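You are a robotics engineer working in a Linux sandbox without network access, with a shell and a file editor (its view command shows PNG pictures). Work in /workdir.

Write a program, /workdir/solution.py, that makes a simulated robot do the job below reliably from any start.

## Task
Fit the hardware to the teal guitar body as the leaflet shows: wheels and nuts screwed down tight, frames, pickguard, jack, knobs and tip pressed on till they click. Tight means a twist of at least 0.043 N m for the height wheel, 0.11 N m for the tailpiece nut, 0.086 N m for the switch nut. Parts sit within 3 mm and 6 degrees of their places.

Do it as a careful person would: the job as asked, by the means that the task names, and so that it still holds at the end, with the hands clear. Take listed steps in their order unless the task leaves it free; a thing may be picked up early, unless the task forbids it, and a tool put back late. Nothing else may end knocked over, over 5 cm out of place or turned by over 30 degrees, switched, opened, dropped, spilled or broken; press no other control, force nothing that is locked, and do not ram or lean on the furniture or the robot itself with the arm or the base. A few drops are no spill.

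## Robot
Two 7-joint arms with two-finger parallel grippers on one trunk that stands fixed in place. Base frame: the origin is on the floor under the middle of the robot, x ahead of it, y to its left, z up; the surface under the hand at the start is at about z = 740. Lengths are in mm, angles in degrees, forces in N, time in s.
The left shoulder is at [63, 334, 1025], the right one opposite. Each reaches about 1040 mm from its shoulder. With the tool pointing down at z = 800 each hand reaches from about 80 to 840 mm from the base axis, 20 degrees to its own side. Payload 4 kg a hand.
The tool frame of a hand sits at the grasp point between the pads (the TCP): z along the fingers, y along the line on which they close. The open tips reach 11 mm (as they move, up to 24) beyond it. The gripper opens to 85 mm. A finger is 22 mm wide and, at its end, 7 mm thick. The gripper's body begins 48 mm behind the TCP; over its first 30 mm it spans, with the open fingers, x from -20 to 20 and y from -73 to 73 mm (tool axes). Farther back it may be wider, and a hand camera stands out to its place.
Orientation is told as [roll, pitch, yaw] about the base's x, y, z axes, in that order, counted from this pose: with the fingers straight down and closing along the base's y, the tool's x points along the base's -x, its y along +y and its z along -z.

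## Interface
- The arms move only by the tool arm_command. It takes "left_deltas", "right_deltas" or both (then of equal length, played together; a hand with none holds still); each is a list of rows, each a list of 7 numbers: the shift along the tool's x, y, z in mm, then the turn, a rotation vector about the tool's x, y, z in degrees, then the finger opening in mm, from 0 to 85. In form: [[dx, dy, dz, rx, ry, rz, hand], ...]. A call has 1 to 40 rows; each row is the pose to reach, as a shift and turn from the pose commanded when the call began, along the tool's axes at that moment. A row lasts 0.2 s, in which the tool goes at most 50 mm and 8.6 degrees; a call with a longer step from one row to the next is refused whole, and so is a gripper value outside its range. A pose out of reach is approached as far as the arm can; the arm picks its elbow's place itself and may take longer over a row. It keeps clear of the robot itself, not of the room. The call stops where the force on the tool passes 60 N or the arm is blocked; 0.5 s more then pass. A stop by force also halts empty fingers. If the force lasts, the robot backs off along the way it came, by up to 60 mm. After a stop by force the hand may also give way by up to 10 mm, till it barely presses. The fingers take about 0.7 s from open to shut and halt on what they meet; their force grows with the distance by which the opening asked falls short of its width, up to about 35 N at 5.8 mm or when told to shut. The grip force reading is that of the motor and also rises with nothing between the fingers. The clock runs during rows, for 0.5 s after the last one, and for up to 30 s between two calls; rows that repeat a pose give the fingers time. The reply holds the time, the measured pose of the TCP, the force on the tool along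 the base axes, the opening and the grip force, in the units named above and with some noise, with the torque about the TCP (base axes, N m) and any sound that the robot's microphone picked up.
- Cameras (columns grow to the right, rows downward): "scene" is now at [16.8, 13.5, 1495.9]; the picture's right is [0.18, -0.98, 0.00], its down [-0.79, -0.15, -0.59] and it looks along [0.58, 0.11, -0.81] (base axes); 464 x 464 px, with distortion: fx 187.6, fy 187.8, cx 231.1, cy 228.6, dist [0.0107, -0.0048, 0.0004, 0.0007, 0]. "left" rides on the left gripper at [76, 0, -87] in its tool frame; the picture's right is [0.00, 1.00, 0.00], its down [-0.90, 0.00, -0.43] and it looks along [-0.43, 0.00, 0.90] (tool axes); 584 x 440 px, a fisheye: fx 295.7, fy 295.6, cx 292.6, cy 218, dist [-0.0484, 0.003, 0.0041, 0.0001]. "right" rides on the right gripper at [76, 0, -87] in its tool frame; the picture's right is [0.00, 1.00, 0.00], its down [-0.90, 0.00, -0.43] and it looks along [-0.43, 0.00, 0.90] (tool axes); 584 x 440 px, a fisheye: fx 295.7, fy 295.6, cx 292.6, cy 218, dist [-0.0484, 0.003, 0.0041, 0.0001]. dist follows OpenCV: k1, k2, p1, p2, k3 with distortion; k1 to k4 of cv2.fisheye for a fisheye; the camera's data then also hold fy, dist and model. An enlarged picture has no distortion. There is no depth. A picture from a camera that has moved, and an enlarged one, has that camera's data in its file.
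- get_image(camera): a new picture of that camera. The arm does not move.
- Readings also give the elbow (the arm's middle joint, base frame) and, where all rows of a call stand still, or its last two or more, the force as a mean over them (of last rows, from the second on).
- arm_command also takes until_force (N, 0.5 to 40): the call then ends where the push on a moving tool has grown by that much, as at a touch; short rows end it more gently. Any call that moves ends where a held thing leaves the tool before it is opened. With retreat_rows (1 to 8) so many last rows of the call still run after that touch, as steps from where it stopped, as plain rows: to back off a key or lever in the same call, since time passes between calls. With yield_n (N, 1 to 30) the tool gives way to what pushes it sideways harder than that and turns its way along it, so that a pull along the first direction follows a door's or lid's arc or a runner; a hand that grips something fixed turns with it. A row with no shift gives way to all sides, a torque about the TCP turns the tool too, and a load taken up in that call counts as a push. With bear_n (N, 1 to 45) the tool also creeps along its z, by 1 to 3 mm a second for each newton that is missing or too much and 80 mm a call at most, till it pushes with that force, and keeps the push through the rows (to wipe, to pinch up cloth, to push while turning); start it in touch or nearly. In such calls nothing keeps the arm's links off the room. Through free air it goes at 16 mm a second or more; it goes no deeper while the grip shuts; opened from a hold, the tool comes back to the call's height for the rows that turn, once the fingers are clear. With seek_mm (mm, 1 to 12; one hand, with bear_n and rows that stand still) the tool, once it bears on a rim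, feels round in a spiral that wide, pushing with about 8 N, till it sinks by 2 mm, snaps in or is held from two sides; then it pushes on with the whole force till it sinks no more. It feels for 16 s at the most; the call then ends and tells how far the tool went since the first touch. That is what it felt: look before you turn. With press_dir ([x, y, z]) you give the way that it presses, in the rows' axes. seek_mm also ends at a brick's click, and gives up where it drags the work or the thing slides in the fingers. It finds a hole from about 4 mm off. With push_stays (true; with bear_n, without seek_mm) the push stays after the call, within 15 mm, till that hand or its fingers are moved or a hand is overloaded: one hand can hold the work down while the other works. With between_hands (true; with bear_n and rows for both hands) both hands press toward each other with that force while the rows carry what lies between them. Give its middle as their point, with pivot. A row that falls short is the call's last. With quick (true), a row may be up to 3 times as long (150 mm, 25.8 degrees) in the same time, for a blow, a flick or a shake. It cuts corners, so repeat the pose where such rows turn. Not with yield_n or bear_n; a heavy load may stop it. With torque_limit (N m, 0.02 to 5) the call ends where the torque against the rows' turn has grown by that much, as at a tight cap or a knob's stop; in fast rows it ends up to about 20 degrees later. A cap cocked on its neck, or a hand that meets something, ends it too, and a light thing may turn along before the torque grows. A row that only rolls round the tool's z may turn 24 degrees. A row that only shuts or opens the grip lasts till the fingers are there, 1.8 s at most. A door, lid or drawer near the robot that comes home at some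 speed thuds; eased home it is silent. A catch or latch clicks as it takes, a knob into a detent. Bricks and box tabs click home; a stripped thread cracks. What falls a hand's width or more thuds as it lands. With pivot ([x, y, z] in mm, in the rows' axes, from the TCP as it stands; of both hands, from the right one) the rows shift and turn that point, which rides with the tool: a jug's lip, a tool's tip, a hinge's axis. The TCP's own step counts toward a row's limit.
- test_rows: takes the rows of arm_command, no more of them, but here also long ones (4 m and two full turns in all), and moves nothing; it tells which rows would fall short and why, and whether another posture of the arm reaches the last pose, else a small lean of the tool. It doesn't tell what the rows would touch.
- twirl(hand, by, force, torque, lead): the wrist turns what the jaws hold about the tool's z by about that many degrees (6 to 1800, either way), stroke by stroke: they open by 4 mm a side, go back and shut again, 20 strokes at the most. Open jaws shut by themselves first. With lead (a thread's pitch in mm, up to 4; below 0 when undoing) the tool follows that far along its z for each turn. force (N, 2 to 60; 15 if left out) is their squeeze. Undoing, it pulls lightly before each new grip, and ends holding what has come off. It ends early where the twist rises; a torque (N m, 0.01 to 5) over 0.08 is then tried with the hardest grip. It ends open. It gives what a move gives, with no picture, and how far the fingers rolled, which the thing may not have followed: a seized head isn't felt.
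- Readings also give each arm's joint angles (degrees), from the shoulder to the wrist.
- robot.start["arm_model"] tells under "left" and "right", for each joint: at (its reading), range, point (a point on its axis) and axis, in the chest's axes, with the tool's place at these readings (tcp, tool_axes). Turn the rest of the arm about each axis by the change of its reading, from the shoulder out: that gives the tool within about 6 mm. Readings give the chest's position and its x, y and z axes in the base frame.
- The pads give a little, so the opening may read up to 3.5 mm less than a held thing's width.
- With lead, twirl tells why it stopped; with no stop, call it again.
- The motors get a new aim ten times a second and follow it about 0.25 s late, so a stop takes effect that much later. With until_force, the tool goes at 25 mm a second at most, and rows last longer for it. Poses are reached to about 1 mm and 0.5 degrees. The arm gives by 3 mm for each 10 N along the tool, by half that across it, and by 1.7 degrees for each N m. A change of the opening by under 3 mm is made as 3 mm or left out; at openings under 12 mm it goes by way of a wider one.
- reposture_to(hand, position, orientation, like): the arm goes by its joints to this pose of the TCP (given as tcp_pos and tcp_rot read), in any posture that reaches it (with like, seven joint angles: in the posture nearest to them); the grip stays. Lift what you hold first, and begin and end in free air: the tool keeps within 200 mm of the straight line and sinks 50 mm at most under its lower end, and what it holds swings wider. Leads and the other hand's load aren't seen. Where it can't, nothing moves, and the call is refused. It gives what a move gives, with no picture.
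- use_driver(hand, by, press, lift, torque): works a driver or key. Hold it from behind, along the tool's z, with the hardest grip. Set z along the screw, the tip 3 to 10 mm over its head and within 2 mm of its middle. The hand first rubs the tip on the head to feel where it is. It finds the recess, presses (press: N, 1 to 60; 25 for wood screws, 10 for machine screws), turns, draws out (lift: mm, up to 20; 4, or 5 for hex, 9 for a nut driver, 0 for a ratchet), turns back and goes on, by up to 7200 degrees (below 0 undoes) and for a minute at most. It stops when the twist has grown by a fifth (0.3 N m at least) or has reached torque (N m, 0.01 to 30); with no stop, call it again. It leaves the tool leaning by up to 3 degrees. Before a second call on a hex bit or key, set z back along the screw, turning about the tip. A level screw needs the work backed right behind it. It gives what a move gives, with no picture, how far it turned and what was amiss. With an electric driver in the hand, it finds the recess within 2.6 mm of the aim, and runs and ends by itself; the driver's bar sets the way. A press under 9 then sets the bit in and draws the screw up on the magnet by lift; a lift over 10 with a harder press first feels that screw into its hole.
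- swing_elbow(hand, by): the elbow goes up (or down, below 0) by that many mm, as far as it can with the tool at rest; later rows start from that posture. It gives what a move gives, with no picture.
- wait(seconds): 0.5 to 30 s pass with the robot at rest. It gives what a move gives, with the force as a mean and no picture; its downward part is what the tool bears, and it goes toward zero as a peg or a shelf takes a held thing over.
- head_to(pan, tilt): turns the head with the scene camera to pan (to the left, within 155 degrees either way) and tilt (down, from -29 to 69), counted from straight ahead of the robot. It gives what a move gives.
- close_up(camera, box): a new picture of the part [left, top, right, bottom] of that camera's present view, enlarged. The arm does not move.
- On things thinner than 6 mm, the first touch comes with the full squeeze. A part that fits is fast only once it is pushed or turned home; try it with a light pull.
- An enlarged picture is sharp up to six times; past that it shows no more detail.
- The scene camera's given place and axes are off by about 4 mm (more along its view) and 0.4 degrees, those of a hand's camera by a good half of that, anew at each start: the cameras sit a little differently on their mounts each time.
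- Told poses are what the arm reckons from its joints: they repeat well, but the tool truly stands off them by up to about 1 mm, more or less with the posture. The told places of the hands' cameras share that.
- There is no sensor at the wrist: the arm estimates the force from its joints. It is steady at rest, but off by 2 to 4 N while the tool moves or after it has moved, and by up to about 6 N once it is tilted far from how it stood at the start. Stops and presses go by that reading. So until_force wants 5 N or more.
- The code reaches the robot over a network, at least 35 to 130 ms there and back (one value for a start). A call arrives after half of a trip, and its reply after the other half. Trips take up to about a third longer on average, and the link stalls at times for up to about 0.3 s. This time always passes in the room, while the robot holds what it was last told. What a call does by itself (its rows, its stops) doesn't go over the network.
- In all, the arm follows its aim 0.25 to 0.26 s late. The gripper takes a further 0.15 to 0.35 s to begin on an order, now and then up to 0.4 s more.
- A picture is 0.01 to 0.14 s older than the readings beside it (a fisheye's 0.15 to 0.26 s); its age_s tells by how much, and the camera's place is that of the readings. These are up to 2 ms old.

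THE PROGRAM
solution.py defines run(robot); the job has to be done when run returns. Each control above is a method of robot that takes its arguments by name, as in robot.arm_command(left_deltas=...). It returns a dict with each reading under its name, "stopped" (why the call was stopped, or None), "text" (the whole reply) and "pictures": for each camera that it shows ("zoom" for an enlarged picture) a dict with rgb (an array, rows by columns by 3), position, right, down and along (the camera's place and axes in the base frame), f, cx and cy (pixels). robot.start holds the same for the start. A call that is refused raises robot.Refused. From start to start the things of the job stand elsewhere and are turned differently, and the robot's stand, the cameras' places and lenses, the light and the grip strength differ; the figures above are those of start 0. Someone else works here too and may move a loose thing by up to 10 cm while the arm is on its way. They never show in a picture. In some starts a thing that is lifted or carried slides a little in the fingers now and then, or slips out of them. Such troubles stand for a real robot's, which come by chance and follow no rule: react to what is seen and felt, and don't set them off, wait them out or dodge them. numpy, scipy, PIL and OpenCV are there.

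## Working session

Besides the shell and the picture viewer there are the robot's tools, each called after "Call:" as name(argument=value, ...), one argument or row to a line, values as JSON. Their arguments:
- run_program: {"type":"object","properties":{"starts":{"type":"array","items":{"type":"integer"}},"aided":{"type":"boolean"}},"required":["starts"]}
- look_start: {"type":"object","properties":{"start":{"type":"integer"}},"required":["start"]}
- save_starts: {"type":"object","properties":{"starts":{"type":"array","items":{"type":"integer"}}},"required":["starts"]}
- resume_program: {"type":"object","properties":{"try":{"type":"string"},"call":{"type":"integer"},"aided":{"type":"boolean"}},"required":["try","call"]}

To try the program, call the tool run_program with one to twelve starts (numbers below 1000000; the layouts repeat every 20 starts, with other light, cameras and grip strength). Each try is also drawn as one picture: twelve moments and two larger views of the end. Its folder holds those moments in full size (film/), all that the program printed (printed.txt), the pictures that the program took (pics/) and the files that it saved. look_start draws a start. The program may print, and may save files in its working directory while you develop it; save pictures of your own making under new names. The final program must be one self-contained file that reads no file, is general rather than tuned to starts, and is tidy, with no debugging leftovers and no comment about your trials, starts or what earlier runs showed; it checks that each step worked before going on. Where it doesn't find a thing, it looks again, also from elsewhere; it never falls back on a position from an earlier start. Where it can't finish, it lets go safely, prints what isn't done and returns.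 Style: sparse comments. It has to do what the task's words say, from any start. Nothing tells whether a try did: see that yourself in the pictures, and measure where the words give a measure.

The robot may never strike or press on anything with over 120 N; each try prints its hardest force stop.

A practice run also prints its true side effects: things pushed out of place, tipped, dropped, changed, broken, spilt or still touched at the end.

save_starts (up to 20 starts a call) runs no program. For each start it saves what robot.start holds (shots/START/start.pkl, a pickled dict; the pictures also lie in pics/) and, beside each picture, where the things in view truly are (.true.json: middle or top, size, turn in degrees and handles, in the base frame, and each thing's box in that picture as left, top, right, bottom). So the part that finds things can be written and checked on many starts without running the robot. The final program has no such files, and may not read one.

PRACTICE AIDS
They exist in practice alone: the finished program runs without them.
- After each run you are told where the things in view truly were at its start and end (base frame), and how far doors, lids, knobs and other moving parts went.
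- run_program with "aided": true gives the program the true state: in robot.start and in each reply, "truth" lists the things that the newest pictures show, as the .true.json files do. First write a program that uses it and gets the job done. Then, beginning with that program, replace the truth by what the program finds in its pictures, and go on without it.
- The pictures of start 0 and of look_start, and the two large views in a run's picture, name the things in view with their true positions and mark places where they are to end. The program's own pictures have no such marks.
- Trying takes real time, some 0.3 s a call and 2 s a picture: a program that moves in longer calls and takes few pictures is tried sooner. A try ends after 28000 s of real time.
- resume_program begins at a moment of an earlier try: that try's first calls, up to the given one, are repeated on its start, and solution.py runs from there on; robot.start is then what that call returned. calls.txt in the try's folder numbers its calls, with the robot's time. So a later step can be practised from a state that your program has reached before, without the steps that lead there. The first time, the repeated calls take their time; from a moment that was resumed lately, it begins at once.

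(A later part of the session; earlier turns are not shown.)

```bash
cd /workdir/dev; cat p3_arm.py p4_bench.py
```

```text
# ---------------------------------------------------------------- the arms

class Setback(Exception):
    """A step did not go as planned."""


def attitude(yaw, lean=(0, 0)):
    """A hand's axes, its fingers leaning from the vertical toward the level vector lean (degrees)."""
    return turn([lean[1], -lean[0], 0]) @ turn([0, 0, yaw])


def lean_of(frame):
    vector = turn_of(frame[:3, :3] @ turn([0, 0, -yaw_of(frame)]))
    return np.array([-vector[1], vector[0]])


def between(start, goal, step=40.0, angle=7.0):
    shift, spin = goal[:3, 3] - start[:3, 3], turn_of(inverse(start) @ goal)
    count = int(max(norm(shift) / step, norm(spin) / angle)) + 1
    return [pose(start[:3, 3] + shift * k / count, axes=start[:3, :3] @ turn(spin * k / count))
            for k in range(1, count + 1)]


def hand_boxes(shut, wide):
    """The room that a hand needs as it shuts: spans along x and |y|, and the lowest z."""
    tip, inner, outer = -tip_depth(shut), shut / 2, wide / 2
    return [(-11, 11, inner, outer + 7, tip), (-8, 8, inner, outer + 15, tip + 6), (-20, 20, 0, outer + 32, tip + 36),
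            (-20, 20, 0, 73, 36), (-48, 48, 0, 48, 56), (-105, 0, 0, 28, 60)]


def clearance(frame, boxes, points):
    x, y, z = carry(inverse(frame), points).T
    return min(np.max([x0 - x, x - x1, y0 - abs(y), abs(y) - y1, z0 - z], 0).min(initial=99)
               for x0, x1, y0, y1, z0 in boxes)


def lowest(frame, boxes):
    return min(carry(frame, at_height(grid((x0, x1), (-y1, y1)), z0))[:, 2].min() for x0, x1, _, y1, z0 in boxes)


def around(points, place, radius):
    return points[norm(points[:, :2] - place[:2]) < radius]


class Arm:
    UPPER_ARM, FOREARM, WRIST = 421.0, 314.0, 310.0

    def __init__(self, robot, side, heard):
        self.robot, self.side, self.sign = robot, side, 1 if side == "left" else -1
        joints = robot.start["arm_model"][side]["point"]
        self.shoulder = np.add(robot.start["chest position"], [*joints[0][:2], joints[1][2]])
        self.home = pose(self.shoulder + [200, self.sign * 350, 0], self.sign * -30)
        self.opening, self.heard, self.settled = 85.0, heard, True
        self.load, self.span = None, 0.0  # the held part, placed in the hand's frame, and its width
        self.lost = None
        self.note(robot.start)
        self.track()
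        self.lens = robot.start["pictures"][side]
        self.mount = inverse(self.frame) @ told_camera(self.lens)

    def note(self, reply):
        read = {key[len(self.side) + 1:]: value for key, value in reply.items() if key.startswith(self.side + "_")}
        self.frame = pose(read["tcp_pos"], axes=Rotation.from_euler("xyz", read["tcp_rot"], degrees=True).as_matrix())
        self.width, self.roll = read["gripper_width"], read["joint angles"][6]
        self.force, self.moment = np.array(read["wrist_force"]), np.array(read["moment"])
        for line in reply["text"].splitlines():
            if line.startswith("heard"):
                self.heard += re.findall("snap|click|pop|crack|thud", line)
        return reply

    def track(self, goal=None):
        """Estimates the commanded pose, from which rows count and about which the hand scatters."""
        if goal is not None and goal is self.aim:
            return
        miss = None if goal is None else inverse(goal) @ self.frame
        if miss is None or norm(miss[:3, 3]) > 3 or norm(turn_of(miss)) > 1.2:
            self.aim, self.doubt = self.frame, np.ones(2)
        else:
            self.doubt += [self.doubt[1] * (norm(goal[:3, 3] - self.aim[:3, 3]) / 115) ** 2 + 0.02, 0.02]
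            self.doubt /= self.doubt + 1
            self.aim = goal @ pose(self.doubt[0] * miss[:3, 3], axes=turn(self.doubt[1] * turn_of(miss)))

    def send(self, frames, opening=None, touching=False, **options):
        openings = np.broadcast_to(self.opening if opening is None else np.clip(opening, 0, 85), len(frames))
        steps = [inverse(self.aim) @ frame for frame in frames]
        rows = np.array([[*FLIP @ step[:3, 3], *FLIP @ turn_of(step), gap] for step, gap in zip(steps, openings)])
        reply = self.note(self.robot.arm_command(**{self.side + "_deltas": rows.tolist()}, **options))
        self.opening, self.settled = openings[-1], False
        if touching or norm(self.force) > 6:
            self.aim = frames[-1]
        self.track(None if reply["stopped"] else frames[-1])
        if self.load and self.width < self.span - 4:
            self.lost, self.load = Part(self.load.kind, self.frame @ self.load.frame), None
            raise Setback(f"the {self.lost.kind.name} slipped from the fingers")
        return reply["stopped"]

    def follow(self, frames, opening=None):
        while frames:
            turned = np.cumsum([norm(turn_of(inverse(a) @ b)) for a, b in zip([self.aim] + frames, frames)])
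            count = min(37, np.searchsorted(turned, 160))
            stopped = self.send(between(self.aim, frames[0], 48, 8.4)[:-1] + frames[:count], opening)
            if stopped or norm(self.frame[:3, 3] - frames[count - 1][:3, 3]) > 12:
                raise Setback(f"the {self.side} arm fell short: {stopped or 'out of reach'}")
            frames = frames[count:]

    def move(self, goal, opening=None, step=40.0):
        self.follow(between(self.aim, goal, step) + [goal], opening)

    def feel(self, goal, force, step):
        """Moves toward the goal till it touches something; tells whether it did."""
        frames = between(self.aim, goal, step)
        return any(self.send(frames[n:n + 40], until_force=force) for n in range(0, len(frames), 40))

    def fingers(self, opening):
        self.send([self.aim] * 2, opening)

    def settle(self):
        if not self.settled:
            self.note(self.robot.wait(seconds=0.5))
            self.settled = True

    def twist(self, place):
        """The torque about the upright through a place; its error holds still only while the arm does."""
        return (self.moment + np.cross(self.frame[:3, 3] - place, self.force) / 1000)[2]

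    def boxes(self, opening):
        boxes = hand_boxes(0, max(opening, self.width))
        if self.load:
            skin = self.load.skin()
            boxes.append((skin[:, 0].min(), skin[:, 0].max(), 0, abs(skin[:, 1]).max(), skin[:, 2].min()))
        return boxes

    def polar(self, frame):
        """Bearing and distance from the shoulder, height, the wrist's roll (0 to 360) and the lean."""
        out = frame[:2, 3] - self.shoulder[:2]
        bearing = np.degrees(np.arctan2(out[1], out[0]))
        return np.array([bearing, norm(out), frame[2, 3], (yaw_of(frame) - bearing) % 360, *lean_of(frame)])

    def outward(self, place):
        return unit(np.asarray(place[:2]) - self.shoulder[:2])

    def strain(self, frame):
        return abs(self.polar(frame)[3] - 180)

    def effort(self, frame):
        return (self.strain(frame) / 100) ** 3 + abs(self.polar(frame)[3] - self.polar(self.aim)[3]) / 120

    def stretch(self, frame):
        return norm(carry(frame, [0, 0, self.WRIST]) - self.shoulder)

    def reaches(self, frame):
        wrist = carry(frame, [0, 0, self.WRIST]) - self.shoulder
        stretch = norm(wrist)
        if not 265 < stretch < 722 or self.strain(frame) > 150:
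            return False
        slope = np.arcsin(wrist[2] / stretch) - np.arccos(
            (stretch ** 2 + self.FOREARM ** 2 - self.UPPER_ARM ** 2) / (2 * stretch * self.FOREARM))
        along, across = (np.r_[np.cos(angle) * unit(wrist[:2]), np.sin(angle)] @ frame[:3, 2]
                         for angle in (slope, slope + np.pi / 2))
        return along < 0.4 and across > 0.36  # the wrist bends neither to its stop nor through straight

    def route(self, start, goal, step):
        """An arc round the shoulder, on which the wrist does not roll through its stop."""
        first, last = self.polar(start), self.polar(goal)
        by_joint = 180 - self.sign * self.roll
        if self.strain(start) > 150:
            first[3] = by_joint + wrap(first[3] - by_joint)
        change = last - first
        length = norm([np.radians(change[0]) * max(first[1], last[1]), change[1], change[2]])
        count = int(max(length / step, np.hypot(change[0] + change[3], norm(change[4:])) / 7.8)) + 1
        return [pose([*(self.shoulder[:2] + distance * heading(bearing)), z], axes=attitude(bearing + roll, lean))
                for bearing, distance, z, roll, *lean in np.linspace(first, last, count + 1)[1:]]

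    def picture(self, points=None):
        self.settle()
        if points is None:
            return self.robot.get_image(camera=self.side)["pictures"][self.side]
        return enlarge(self.robot, self.side, self.lens, self.frame @ self.mount, points)

    def look(self, middle, half, grain, zoom=True, blockers=()):
        picture = self.picture(patch(middle, half) if zoom else None)
        return Plan(picture, self.frame @ self.mount, middle, half, grain,
                    [(gripper_shape(self.width), self.frame), *blockers])

    def calibrate(self):
        """Finds how the camera sits on the hand from where it sees the open fingers."""
        fingers, sights = gripper_shape(85.3), []
        for y in (-52, 52):
            middle = np.array([10.0, y, -10])
            picture = self.picture(carry(self.frame, patch(middle, (30, 26))))
            sights.append((Plan(picture, self.mount, middle, 36, 0.12), fingers))
        guesses = [plan.scan(fingers, [pose([0, 0, z]) for z in (-4, 0, 4)], 12, 0.5)[0][1] for plan, _ in sights]
        found, support = max((fit(sights, guess, [5, 5, 5, 0.15, 0.15, 0.15], (2.5, 1.5, 1, 0.6, 0.4, 0.3, 0.3),
                                  prior=pose()) for guess in guesses + [pose()]), key=lambda result: result[1])
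        if support > 0.6:
            self.mount = inverse(found) @ self.mount
        return support > 0.6



# ---------------------------------------------------------------- the bench

class Part:
    def __init__(self, kind, frame):
        self.kind, self.frame, self.paleness = kind, frame, 0.0

    def middle(self):
        return carry(self.frame, [0, 0, self.kind.height / 2])

    def skin(self):
        return carry(self.frame, self.kind.skin)

    def tone(self, plan):
        """Its lightness against the surroundings, its redness and its yellowness."""
        points = carry(self.frame, 0.8 * at_height(circle(self.kind.width / 2), self.kind.height))
        light, red, yellow = np.median(plan.sample(plan.tone, plan.cell(points)[None])[0], 0)
        return light - np.percentile(plan.tone[[0, -1], :, 0], 70), red, yellow

    def covers(self, point):
        return depth_in(self.kind.hull, carry(inverse(self.frame), point)) > -5


class Bench:
    """What has been seen so far, and the room that it leaves."""

    def __init__(self):
        self.table, self.body, self.leaflet = TABLE, None, None
        self.loose, self.stands, self.ground = [], [], []
        self.fitted = []  # placed in the body's frame

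    def shape(self):
        shape = body_shape()
        for part in self.fitted:
            shape.join(part.kind.shape, part.frame)
        return shape

    def depth(self, outline, place):
        return depth_in(outline, carry(inverse(self.body), [*place[:2], self.body[2, 3]]))

    def floor(self, place):
        return self.table + (BODY_HEIGHT if self.depth(OUTLINE, place) > 0 else 3 * (self.depth(MAT, place) > 0))

    def add(self, part):
        self.loose.append(part)
        self.ground.append(part.skin())
        if part.kind.stand and part.frame[2, 3] > self.floor(part.middle()) + 6:
            self.stands.append(part.skin() * [1, 1, 0] + [0, 0, part.frame[2, 3] + 4])

    def taken(self, point):
        parts = self.loose + [Part(part.kind, self.body @ part.frame) for part in self.fitted]
        return (any(part.covers(point) for part in parts)
                or depth_in(LEAFLET_BASE, carry(inverse(self.leaflet), point)) > -12)

    def obstacles(self, without=None):
        if self.body is None:
            return np.zeros((0, 3))
        on_body = np.vstack([BODY_SKIN, *(part.skin() for part in self.fitted)])
        stands = [stand for stand in self.stands if not (without and without.covers(stand.mean(0)))]
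        return np.vstack([carry(self.body, on_body), carry(self.leaflet, LEAFLET_SKIN), *stands,
                          *(part.skin() for part in self.loose if part is not without)])

    def free_spots(self, radius):
        """Level places with room for a part, within the stretch of table that is known to bear things."""
        known = np.vstack([carry(self.body, at_height(MAT, 0)), *self.ground])[:, :2]
        known = cv2.convexHull(np.float32(known))[:, 0]
        obstacles = self.obstacles()
        for place in grid(*map(np.arange, known.min(0), known.max(0), (12, 12))):
            floor = self.floor(place)
            steps = [OUTLINE, *HOLLOWS] if floor > self.table + 10 else [MAT]
            if (depth_in(known, place) > radius and min(abs(self.depth(step, place)) for step in steps) > radius + 8
                    and not any(self.depth(hollow, place) > 0 for hollow in HOLLOWS)
                    and not (around(obstacles, place, radius + 15)[:, 2] > floor + 1.5).any()):
                yield np.array([*place, floor])

    def way(self, arm, goal, opening):
        """Frames that lead a hand to the goal, clear of everything; a part is carried low."""
        boxes, obstacles = arm.boxes(opening), self.obstacles()
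        room, step = (14, 30) if arm.load else (25, 45)
        ends = (arm.aim, goal)
        options = []
        for margin, pull in itertools.product((room, 3), (None, 0, 70, 140)):
            if options and pull is None:
                break
            stops = list(ends)
            if pull is not None:
                distance = max(330, min(arm.polar(end)[1] for end in ends) - pull)
                stops[1:1] = [pose([*arm.outward(end[:3, 3]) * (distance - arm.polar(end)[1]), 0]) @ end for end in ends]
            level = [arm.aim] + [frame for a, b in zip(stops, stops[1:]) for frame in arm.route(a, b, step)]
            heights = []
            for frame in level:
                nearby = around(obstacles, frame[:3, 3], 260)
                lift = self.table + 30 - lowest(frame, boxes)
                frame = raised(frame, lift if arm.load else max(lift, 0))
                gap = min(margin, *(norm(frame[:2, 3] - end[:2, 3]) / 6 for end in ends))
                while clearance(raised(frame, gap - margin), boxes, nearby) < gap:
                    frame = raised(frame, 6)
                heights.append(frame[2, 3])
            heights = np.array([max(heights[max(0, n - 1):n + 2]) for n in range(len(level))])
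            heights = np.minimum(np.maximum.accumulate(heights), np.maximum.accumulate(heights[::-1])[::-1])
            frames = [arm.aim]
            for frame in [raised(frame, z - frame[2, 3]) for frame, z in zip(level, heights)] + [goal]:
                frames += between(frames[-1], frame, step + 3, 8.2)
            if all(arm.stretch(frame) < max(728, arm.stretch(arm.aim) + 1) for frame in frames):
                options.append((len(frames) + heights.max() / 10, frames[1:]))
                if heights.max() < max(self.table + 150, arm.aim[2, 3] + 1, goal[2, 3] + 1):
                    break
        if not options:
            raise Setback(f"the {arm.side} arm has no free way")
        return min(options, key=lambda option: option[0])[1]

    def vantage(self, arm, middle, height):
        """The (cost, hand frame) from which the arm's camera looks down on a place best."""
        options, obstacles = [(np.inf, None)], around(self.obstacles(), middle, 500)
        for lean in (0, 8, 16, 24, 32, -8, -16):
            for yaw in range(0, 360, 15):
                axes = attitude(yaw_of(self.body) + yaw, arm.outward(middle) * lean)
                sight = axes @ unit(np.array([0.2, 0, -1]))
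                hand = pose(middle + sight * height / sight[2] - axes @ arm.mount[:3, 3], axes=axes)
                if arm.reaches(hand) and clearance(hand, arm.boxes(85), obstacles) > 35:
                    turning = abs(arm.polar(hand)[3] - arm.polar(arm.frame)[3])
                    slant = np.degrees(np.arccos(-sight[2]))
                    options.append((slant + 0.3 * abs(wrap(yaw, 180)) + 0.3 * abs(lean) + 0.03 * turning, hand))
        return min(options, key=lambda option: option[0])

    def settings(self, arm, load, width, spot, step):
        """The turns of a spot at which the arm can set its load down there, the easiest first."""
        obstacles = around(self.obstacles(), spot[:3, 3], 200)
        obstacles = obstacles[obstacles[:, 2] > self.floor(spot[:3, 3]) + 1.5]
        boxes, options = hand_boxes(width, width + 7), []
        for yaw in range(0, 360, step):
            turned = spot @ pose(yaw=yaw + (0 if load.kind.period else yaw_of(load.frame)))
            hand = turned @ inverse(load.frame)
            if arm.reaches(hand) and arm.reaches(raised(hand, 65)):
                room = clearance(hand, boxes, obstacles)
                if room > 0.5:
                    options.append((arm.effort(hand) + max(0, 5 - room), turned))
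        return [turned for _, turned in sorted(options, key=lambda option: option[0])]

    def seatings(self, arm, load, width, site):
        return self.settings(arm, load, width, self.body @ site.frame(site.caught), site.kind.period or 15)

    def marks(self, site):
        """The edges on the body that a site's part has to meet."""
        hull = carry(site.frame(0), at_height(site.kind.hull, 0))[:, :2]
        return self.shape().only(lambda point: depth_in(hull, point) > -3)

    def peek(self, arm, hand, site):
        """A frame near the given one, from which neither the load nor the fingers hide the site."""
        marks = carry(self.body, self.marks(site).points)
        screen = gripper_shape(arm.width).join(arm.load.kind.shape, arm.load.frame)
        options, obstacles = [], around(self.obstacles(), hand[:3, 3], 260)
        for shift in grid((0, 15, 30, 50), (0, -25, 25, -50, 50)):
            frame = pose(turn([0, 0, yaw_of(hand)]) @ [*shift, 0]) @ hand
            if not shift.any() or arm.reaches(frame) and clearance(frame, arm.boxes(0), obstacles) > 6:
                points = carry(inverse(frame), marks)
                seen = ~screen.hides(points, arm.mount[:3, 3]) & (project(arm.lens, arm.mount, points)[:, 1] > 5)
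                options.append((seen.mean() - norm(shift) / 200, frame))
        return max(options, key=lambda option: option[0])[1]

    def grasp(self, arm, part, site):
        """The (cost, hand frame in the part's frame, width) by which the arm best takes a part for a site."""
        floor = self.floor(part.middle())
        obstacles = around(self.obstacles(part), part.middle(), 260)
        obstacles = obstacles[obstacles[:, 2] > floor + 1.5]
        best = (np.inf, None, 0)
        for cost, hold, width in part.kind.grasps():
            hand = part.frame @ hold
            if cost >= best[0]:
                break
            if not (arm.reaches(hand) and arm.reaches(raised(hand, 80))):
                continue
            boxes = hand_boxes(width, width + GAPE)
            room = min(clearance(hand, boxes, obstacles), lowest(hand, boxes[2:]) - floor)
            cost += arm.effort(hand) + 3 * max(0, 5 - room)
            if room > 1 and cost < best[0]:
                cost += 0 if self.seatings(arm, Part(part.kind, inverse(hold)), width, site) else DETOUR
                best = min(best, (cost, hold, width), key=lambda option: option[0])
        return best
```

```bash
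cd /workdir/dev; cat p5_job.py
```

```text
# ---------------------------------------------------------------- looking

def best_of(results):
    return max(results, key=lambda result: result[0])


def swung(frame, angles):
    return [frame @ pose(yaw=angle) for angle in angles]


class Looker:
    """Moves the hands about the bench and finds out what is where."""

    def __init__(self, robot):
        self.robot, self.bench, self.heard = robot, Bench(), []
        self.arms = [Arm(robot, side, self.heard) for side in ("right", "left")]

    def travel(self, arm, goal, opening=None):
        for other in self.arms:
            if other is not arm and goal is not arm.home:
                self.park(other)
        frames = self.bench.way(arm, goal, opening or 0)
        arm.follow(frames + [goal], opening)

    def park(self, arm):
        if norm(arm.frame[:3, 3] - arm.home[:3, 3]) > 30:
            self.travel(arm, arm.home)

    def overlook(self, middle, height, arms=None):
        options = [(*self.bench.vantage(arm, middle, height), arm) for arm in arms or self.arms]
        _, hand, arm = min(options, key=lambda option: option[0] + norm(option[2].frame[:3, 3] - middle) / 30)
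        if hand is not None:
            self.travel(arm, hand, None if arm.load else 85)
            return arm

    def head_plan(self, middle, half, grain):
        lens = self.robot.get_image(camera="scene")["pictures"]["scene"]
        picture = enlarge(self.robot, "scene", lens, told_camera(lens), patch(middle, half))
        return Plan(picture, told_camera(picture), middle, half, grain)

    def find_body(self):
        for pan, tilt in ((0, 54), (25, 50), (-25, 50)):
            self.robot.head_to(pan=pan, tilt=tilt)
            plan = self.head_plan(np.array([*540 * heading(pan + 6), self.bench.table + BODY_HEIGHT]), (330, 430), 1.25)
            teal = np.float32((plan.tone[..., 1] < -0.25) & plan.valid)[::4, ::4] - 0.25
            guesses = []
            for yaw in range(0, 360, 5):
                stamp = np.zeros((105, 105), np.float32)
                cv2.fillPoly(stamp, [np.int32(carry(pose(yaw=yaw), at_height(OUTLINE, 0))[:, 1::-1] / 5 + 52.5)], 1)
                cover = cv2.filter2D(teal, -1, stamp, borderType=cv2.BORDER_CONSTANT) / stamp.sum()
                guesses.append((cover.max(), pose(plan.spot(4 * np.argwhere(cover == cover.max())[0]), yaw)))
            cover, guess = best_of(guesses)
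            shape = self.bench.shape().rim(OUTLINE, -1.5)
            score, guess = plan.scan(shape, swung(guess, range(-10, 11)), 30, 2.5)[0]
            if cover > 0.35 and score > 0.3:
                self.bench.body = fit([(plan, shape)], guess, [5, 5, 0, 0, 0, 3], (4, 2, 2))[0]
                return
        raise Setback("the guitar body was not found")

    def find_leaflet(self):
        behind = raised(self.bench.body, -BODY_HEIGHT) @ pose([250, 0, 0])
        plan = self.head_plan(carry(behind, [50, 0, 130]), (330, 400), 1.5)
        shape = leaflet_shape()
        frames = [behind @ pose([*shift, 0], yaw) for shift in grid((-60, -20, 20, 60), range(-120, 121, 40))
                  for yaw in range(-21, 22, 2)]
        guess = plan.scan(shape, frames, 24, 4.5)[0][1]
        self.bench.leaflet = fit([(plan, shape)], guess, [9, 9, 0, 0, 0, 3], (6, 4, 3, 2))[0]

    def overlook_body(self, arm):
        bench, shape = self.bench, self.bench.shape().rim(OUTLINE, -1.5)
        if self.overlook(bench.body[:3, 3], 270, [arm]):
            plan = arm.look(bench.body[:3, 3], 330, 0.9, zoom=False)
            score, guess = plan.scan(shape, swung(bench.body, range(-30, 31)), 105, 2.7)[0]
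            if score > 0.35:
                bench.body = fit([(plan, shape)], guess, [5, 5, 0, 0, 0, 3], (3, 2, 1.5, 1.5))[0]
                return
        raise Setback("the guitar body was lost from sight")

    def sight_site(self, arm, site):
        """Measures the body afresh; gives its frame as told by the site's own edges, or None if it has moved."""
        bench, shape, at = self.bench, self.bench.shape(), np.array([*site.at, 0])
        level = pose([*carry(bench.body, at)[:2], bench.table + BODY_HEIGHT], yaw_of(bench.body))
        blockers = [(arm.load.kind.shape, arm.frame @ arm.load.frame)] if arm.load else []
        plan = arm.look(level[:3, 3] + 5 * UP, 90, 0.2, blockers=blockers)
        score, guess = plan.scan(shape, [frame @ pose(-at) for frame in swung(level, (0, -1, 1))], 6, 0.6)[0]
        if score > 0.45:
            bench.body = fit([(plan, shape)], guess, [3, 3, 0.3, 0.05, 0.05, 0.5], about=at)[0]
            slack = [1, 1, 0, 0, 0, 0.5 * bool(site.kind.period)]
            return fit([(plan, bench.marks(site))], bench.body, slack, (1, 0.6, 0.4, 0.3), about=at)[0]

    def examine(self, arm, guess, reach=8):
        """Takes a close look at a supposed part; gives the part that lies there, or None."""
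        kind, middle = guess.kind, guess.middle()
        rivals = [other for other in KINDS if other is kind or not (other.period or kind.period)]
        radius = max(other.radius for other in rivals)
        distance = norm(carry(arm.frame, arm.mount[:3, 3]) - middle)
        plan = arm.look(middle, radius + reach + 6, max(kind.grain, distance / 1800))
        found = [(0, None)]
        for rival in rivals:
            frames = swung(guess.frame, np.arange(-3, 3.1) * 60 / radius) if kind.period else [guess.frame]
            if rival is not kind:
                spot = plan.spot(plan.cell(middle), self.bench.floor(middle) + rival.stand + rival.height / 2)
                frames = [pose(spot - UP * rival.height / 2)]
            score, frame = plan.scan(rival.shape, frames, reach, 0.5 + radius / 150)[0]
            if score > rival.match and rival.tint(*Part(rival, frame).tone(plan)):
                found.append((score, Part(rival, frame)))
        part = best_of(found)[1]
        if part:
            part.frame = fit([(plan, part.kind.shape)], part.frame, [3, 3, 0.1, 0, 0, 3 * bool(kind.period)])[0]
            part.paleness = np.dot(part.tone(plan), [1, 0, 3])
        return part

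    def missing(self):
        seen = [part.kind for part in self.bench.loose + self.bench.fitted + [arm.load for arm in self.arms] if part]
        return [kind for kind in KINDS if seen.count(kind) < sum(site.kind is kind for site in STEPS)]

    def scout(self, arm, middle, half, least):
        """Looks a stretch of the bench over for the parts that are still missing."""
        bench = self.bench
        plan = arm.look(middle, np.add(half, 90), 0.8, zoom=False)
        plan.blockers = []
        tiles = middle[:2] + grid(*(np.arange(50 - size, size, 100) for size in half))
        tiles = [tile for tile in tiles if bench.depth(OUTLINE, tile) < 40]
        for kind in sorted(self.missing(), key=lambda kind: -kind.radius):
            yaws = np.arange(0, kind.period or 1, 220 / kind.radius)
            hints = [hint for tile in tiles
                     for hint in plan.scan(kind.outline, swung(pose([*tile, bench.table + kind.stand]), yaws), 50, 1.6)]
            hints = [(score, Part(kind, frame)) for score, frame in hints
                     if score > least and bench.depth(OUTLINE, frame[:3, 3]) < 0]
            refuted = []
            for _, hint in sorted(hints, key=lambda hint: -hint[0]):
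                if kind not in self.missing() or len(refuted) > 1:
                    break
                if not bench.taken(hint.middle()) and not any(other.covers(hint.middle()) for other in refuted):
                    part = self.examine(arm, hint)
                    if part and not bench.taken(part.middle()):
                        bench.add(part)
                    else:
                        refuted.append(hint)

    def sweep(self, shift, least):
        for x, y in ((-85, -400), (215, -400), (215, 0), (-85, 0), (-85, 400), (215, 400)):
            middle = carry(self.bench.body, [x + shift[0], y + shift[1], -BODY_HEIGHT])
            arm = self.missing() and self.overlook(middle, 380)
            if arm:
                self.scout(arm, middle, (150, 200), least)

    def survey(self):
        bench = self.bench
        for arm in self.arms[::-1]:
            self.park(arm)
        self.find_body()
        self.find_leaflet()
        for arm in self.arms[::-1]:
            for x, y in ((0, 330), (-60, 260), (0, 100), (80, 380)):
                if self.overlook(carry(bench.body, [x, y * arm.sign, 0]), 280, [arm]) and arm.calibrate():
                    break
        self.overlook_body(self.arms[0])
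        self.sweep((0, 0), 0.5)
        self.sweep((40, 30), 0.33)


# ---------------------------------------------------------------- the job

ATTEMPTS = 6
NUDGES = [(0, 0), (-0.5, 0), (0.5, 0), (-0.2, 0.5), (-0.2, -0.5), (-1, 0), (1, 0), (0.4, 0.6), (0.4, -0.6),
          (-0.8, 0.6), (-0.8, -0.6), (-1.6, 0), (1.6, 0), (0, 1.2), (0, -1.2)]


class Fitter(Looker):
    def choose(self, site):
        """The arm and the loose part that suit a site best."""
        for shift in (None, (0, 0), (-40, -50), (50, 60)):
            if shift:
                self.sweep(shift, 0.33)
            parts = [part for part in self.bench.loose if part.kind is site.kind]
            if site.kind is PICKUP:  # the cream one comes first
                parts = [] if PICKUP in self.missing() else [max(parts, key=lambda part: part.paleness)]
            options = [(self.bench.grasp(arm, part, site)[0] + norm(arm.frame[:3, 3] - part.middle()) / 150, arm, part)
                       for part in parts for arm in self.arms]
            if options:
                cost, arm, part = min(options, key=lambda option: option[0])
                if cost == np.inf:
                    raise Setback(f"no hand can get at the {site.kind.name}")
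                return arm, part
        raise Setback(f"the {site.kind.name} was not found")

    def seek(self, place):
        middle = np.array([*place[:2], self.bench.table])
        arm = self.overlook(middle, 330)
        if arm:
            self.scout(arm, middle, (150, 150), 0.33)

    def pick(self, arm, part, site):
        bench, kind = self.bench, part.kind
        _, hold, width = bench.grasp(arm, part, site)
        self.travel(arm, part.frame @ hold @ pose([0, 0, 75]), width + GAPE)
        found = self.examine(arm, part)
        if not found or found.kind is not kind or norm(found.middle() - part.middle()) > 6:
            bench.loose.remove(part)
            if found and not bench.taken(found.middle()):
                bench.add(found)
            if kind in self.missing():
                self.seek(part.middle())
            raise Setback(f"the {kind.name} was not where it had been seen")
        part.frame = found.frame
        hand = part.frame @ hold
        arm.move(hand @ pose([0, 0, max(kind.height - kind.grip, 12) + 12]), step=25)
        if arm.feel(hand, 9, 4) and arm.frame[2, 3] > hand[2, 3] + 2:
            raise Setback(f"the fingers met something beside the {kind.name}")
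        arm.fingers(0)
        if abs(arm.width - width) > 4:
            arm.fingers(width + GAPE)
            raise Setback(f"the fingers did not close on the {kind.name}")
        bench.loose.remove(part)
        held = inverse(arm.frame) @ part.frame
        held[1, 3] = inverse(hold)[1, 3]
        arm.load, arm.span = Part(kind, held), width
        arm.move(raised(arm.aim, 12), step=12)

    def sight_load(self, arm):
        """Measures how the part sits in the fingers, where it may have slid or swung."""
        kind, hand = arm.load.kind, arm.frame
        shape, middle = Shape().join(kind.shape, arm.load.frame), arm.load.middle()
        plan = arm.look(carry(hand, middle), kind.radius + 14, kind.grain)
        pads, hand = np.array([0, 0, 3 - tip_depth(arm.span)]), arm.frame
        pitches = np.arange(-8, 9) * (3 if kind.period else 5)
        slides = [hand @ pose(pads + z * UP, axes=turn([0, pitch, 0])) @ pose(-pads)
                  for z in np.arange(-9, 5, 1.5) for pitch in pitches]
        steady, slid = (plan.scan(shape, frames, reach, 0.5)[0] for frames, reach in (([hand], 1.5), (slides, 6)))
        if slid[0] > steady[0] + 0.05:
            frame = fit([(plan, shape)], slid[1], [3, 1, 3, 0.3, 5, 1], about=middle)[0]
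        else:
            frame = fit([(plan, shape)], steady[1], [2, 1, 0.2, 0.3, 0.5, 1], about=middle)[0]
        arm.load.frame = inverse(hand) @ frame @ arm.load.frame

    def release(self, arm):
        arm.fingers(arm.span + 7)
        part, arm.load = Part(arm.load.kind, arm.frame @ arm.load.frame), None
        return part

    def upright_arm(self, site, preferred):
        """An arm that reaches a site with its fingers straight down."""
        place = carry(self.bench.body, [*site.at, 0])[:2]
        return min(self.arms, key=lambda arm: max(norm(place - arm.shoulder[:2]), 695) - (arm is preferred))

    def lay(self, arm, frame):
        self.travel(arm, raised(frame, 30) @ inverse(arm.load.frame))
        self.sight_load(arm)
        arm.move(raised(frame, 8) @ inverse(arm.load.frame), step=15)
        arm.feel(raised(frame, -4) @ inverse(arm.load.frame), 6, 1.2)
        self.bench.add(Part(self.release(arm).kind, frame))
        arm.move(arm.aim @ pose([0, 0, 40]), step=20)

    def set_down(self, arm, site):
        """Leaves the load where a hand can take it the way that its site needs."""
        bench, kind = self.bench, arm.load.kind
        goal = carry(bench.body, [*site.at, 0])
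        taker = self.upright_arm(site, arm)
        spots = sorted(bench.free_spots(kind.radius), key=lambda spot: norm(spot - goal) / 4 + sum(
            max(0, abs(norm(spot[:2] - other.shoulder[:2]) - 500) - 150) for other in (arm, taker)))
        for spot in spots[:40]:
            for frame in bench.settings(arm, arm.load, arm.span, pose(spot), 15)[:4]:
                if bench.grasp(taker, Part(kind, frame), site)[0] < 10:
                    return self.lay(arm, frame)
        raise Setback(f"there is no room to set the {kind.name} down")

    def insert(self, arm, site):
        """Slides the load into its place and lets go; gives its frame on the body."""
        bench, hover = self.bench, max(site.entry + 20, 38)
        spot = inverse(bench.body) @ bench.seatings(arm, arm.load, arm.span, site)[0]

        def hand(body, height, nudge=(0, 0)):
            frame = body @ raised(spot, height - site.caught) @ inverse(arm.load.frame)
            return pose(turn([0, 0, yaw_of(frame)]) @ [*nudge, 0]) @ frame

        self.travel(arm, bench.peek(arm, hand(bench.body, hover), site))
        body = self.sight_site(arm, site)
        if body is None:
            self.overlook_body(arm)
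            raise Setback("the body was not where it had been seen")
        arm.move(hand(body, hover), step=25)
        self.sight_load(arm)
        self.heard.clear()
        for nudge in NUDGES:
            arm.move(hand(body, site.entry + 4, nudge), step=15)
            arm.feel(hand(body, site.caught - 5, nudge), 7, 1.4)
            height = (inverse(body) @ arm.frame @ arm.load.frame)[2, 3]
            if height < site.caught + min(2.5, (site.entry - site.caught) / 2):
                self.release(arm)
                return raised(spot, site.seat - site.caught)
            arm.move(raised(arm.aim, site.entry + 5 - height), step=10)
        raise Setback(f"the {site.kind.name} did not slide into its place")

    def press(self, arm, site):
        """Presses a part home from above with the fingertips."""
        kind = site.kind
        opening = kind.thumbs
        yaw = yaw_of(inverse(self.bench.body) @ arm.aim)
        yaw = site.yaw + 180 * round((yaw - site.yaw) / 180) if kind.period else yaw
        over = self.bench.body @ pose([*site.at, site.caught + kind.height + 5 + tip_depth(opening)], yaw)
        arm.move(raised(arm.aim, over[2, 3] + 3 - arm.aim[2, 3]), step=12)
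        arm.move(over, opening)
        for force in (30, 40):
            arm.feel(raised(over, -38), force, 1.5)
            arm.move(over, step=10)
            if self.heard[-1:] in (["snap"], ["click"]):
                return
        raise Setback(f"the {kind.name} did not click")

    def screw(self, arm, site):
        """Turns a wheel or nut down stroke by stroke, till it resists with more than the twist asked."""
        kind = site.kind
        axis = self.bench.body @ pose([*site.at, site.seat + kind.grip + 0.3 + tip_depth(kind.width)])
        if kind is NUT:  # the tailpiece's bar leaves room only for short strokes with the fingers' edges
            holds, angles = swung(pose([6.5 * np.sign(site.at[0]), 0, 0]), (0, 180)), np.linspace(25, -25, 3)
        else:
            holds, angles = swung(pose(), range(0, 360, 15)), np.linspace(105, -105, 10)
        hold = min(holds, key=lambda hold: arm.strain(axis @ hold))
        wide, shut = kind.width + 7, kind.width - site.squeeze

        def hand(angle):
            return axis @ pose(yaw=angle) @ hold

        def wind(path, openings, **options):
            if arm.send([hand(angle) for angle in path], openings, touching=True, **options):
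                arm.fingers(wide)
                raise Setback(f"the hand met something while turning the {kind.name}")

        def resistance(angle):
            wind(angle - np.array([0, 4, 7, 10]), 0)
            gripped = arm.twist(axis[:3, 3])
            arm.fingers(wide)
            return gripped - arm.twist(axis[:3, 3])

        above = raised(hand(angles[1]), 24)
        clear = raised(arm.aim, above[2, 3] - arm.aim[2, 3])
        arm.follow(between(arm.aim, clear, 12) + arm.route(clear, above, 12) + [above], wide)
        if arm.feel(hand(angles[1]), 9, 4):
            raise Setback(f"the fingers met something beside the {kind.name}")
        wind(angles[[0, 0]], wide, quick=True)
        cycle, grips = [*angles, *angles[::-1]], [shut] * len(angles) + [wide] * len(angles)
        strokes = round((site.caught - site.seat) / site.pitch * 360 / np.ptp(angles))
        for _ in range(8):
            while strokes > 0:
                count = min(strokes, 40 // len(cycle))
                wind(cycle * count, grips * count, quick=True)
                strokes -= count
            # The twist that the fingers keep up depends on how they lie on the facets.
            twists = sorted(resistance(angles[0] - 10 * k) for k in range(4))
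            if twists[-1] > site.twist + 0.03 and twists[-2] > 0.06:
                return
            wind(angles[0] - np.array([20, 0]), wide, quick=True)
            strokes = 0 if twists[-1] > 0.07 else int(220 / np.ptp(angles))
        raise Setback(f"the {kind.name} did not get tight")

    def inspect(self, arm, site, spot):
        """Checks that a part sits in its place, and notes it as fitted."""
        bench, kind = self.bench, site.kind
        arm.move(raised(arm.aim, bench.body[2, 3] + 85 - arm.aim[2, 3]), max(arm.opening, kind.width + 7), step=20)
        for _ in range(2):
            part = Part(kind, bench.body @ spot)
            plan = arm.look(part.middle(), kind.radius + 14, kind.grain,
                            blockers=[(bench.shape().block(MAT, -40, 0), bench.body)])
            if plan.scan(kind.shape, [part.frame], 1.5, 0.5 + kind.radius / 150)[0][0] > 0.5:
                return bench.fitted.append(Part(kind, spot))
            self.sight_site(arm, site)
        raise Setback(f"the {kind.name} is not seen in its place")

    def deliver(self, site):
        for _ in range(3):
            arm = next((arm for arm in self.arms if arm.load), None)
            if not arm:
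                arm, part = self.choose(site)
                self.pick(arm, part, site)
            if self.bench.seatings(arm, arm.load, arm.span, site):
                return arm, self.insert(arm, site)
            self.set_down(arm, site)
        raise Setback(f"the {site.kind.name} cannot be held the way that its place needs")

    def fasten(self, arm, site, spot):
        if (site.clicks or site.pitch) and self.upright_arm(site, arm) is not arm:
            arm = self.upright_arm(site, arm)
            self.travel(arm, min(swung(self.bench.body @ site.frame(85), (0, 180)), key=arm.effort), 40)
            self.sight_site(arm, site)
        if site.clicks:
            self.press(arm, site)
        if site.pitch:
            self.screw(arm, site)
        self.inspect(arm, site, spot)

    def recover(self):
        for arm in self.arms:
            if arm.frame[2, 3] < self.bench.floor(arm.frame[:3, 3]) + 70:
                arm.move(raised(arm.aim, 40), step=15)
            if arm.lost:
                place, arm.lost = arm.lost.middle(), None
                self.seek(place)

    def complete(self, site):
        spot = None
        for _ in range(ATTEMPTS):
            try:
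                self.recover()
                if spot is None:
                    arm, spot = self.deliver(site)
                return self.fasten(arm, site, spot)
            except (Setback, self.robot.Refused) as setback:
                trouble = setback
        raise trouble

    def put_away(self):
        """Frees the hands and takes them out of the way."""
        for arm in self.arms:
            if arm.load:
                spots = [spot for spot in self.bench.free_spots(arm.load.kind.radius) if spot[2] < self.bench.table + 9]
                frames = (frame for spot in sorted(spots, key=lambda spot: norm(spot - arm.frame[:3, 3]))
                          for frame in self.bench.settings(arm, arm.load, arm.span, pose(spot), 15))
                for frame in itertools.islice(frames, 1):
                    self.lay(arm, frame)
        for arm in self.arms:
            self.park(arm)

    def work(self):
        self.survey()
        for site in STEPS:
            self.complete(site)


def run(robot):
    fitter = Fitter(robot)
    for stage in (fitter.work, fitter.put_away):
        try:
            stage()
        except (Setback, robot.Refused) as setback:
            print(f"Stopped: {setback}.")
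    left = [site.kind.name for site in STEPS[len(fitter.bench.fitted):]]
    print(f"Not fitted: {', '.join(left)}." if left else "All the hardware is fitted.")
```

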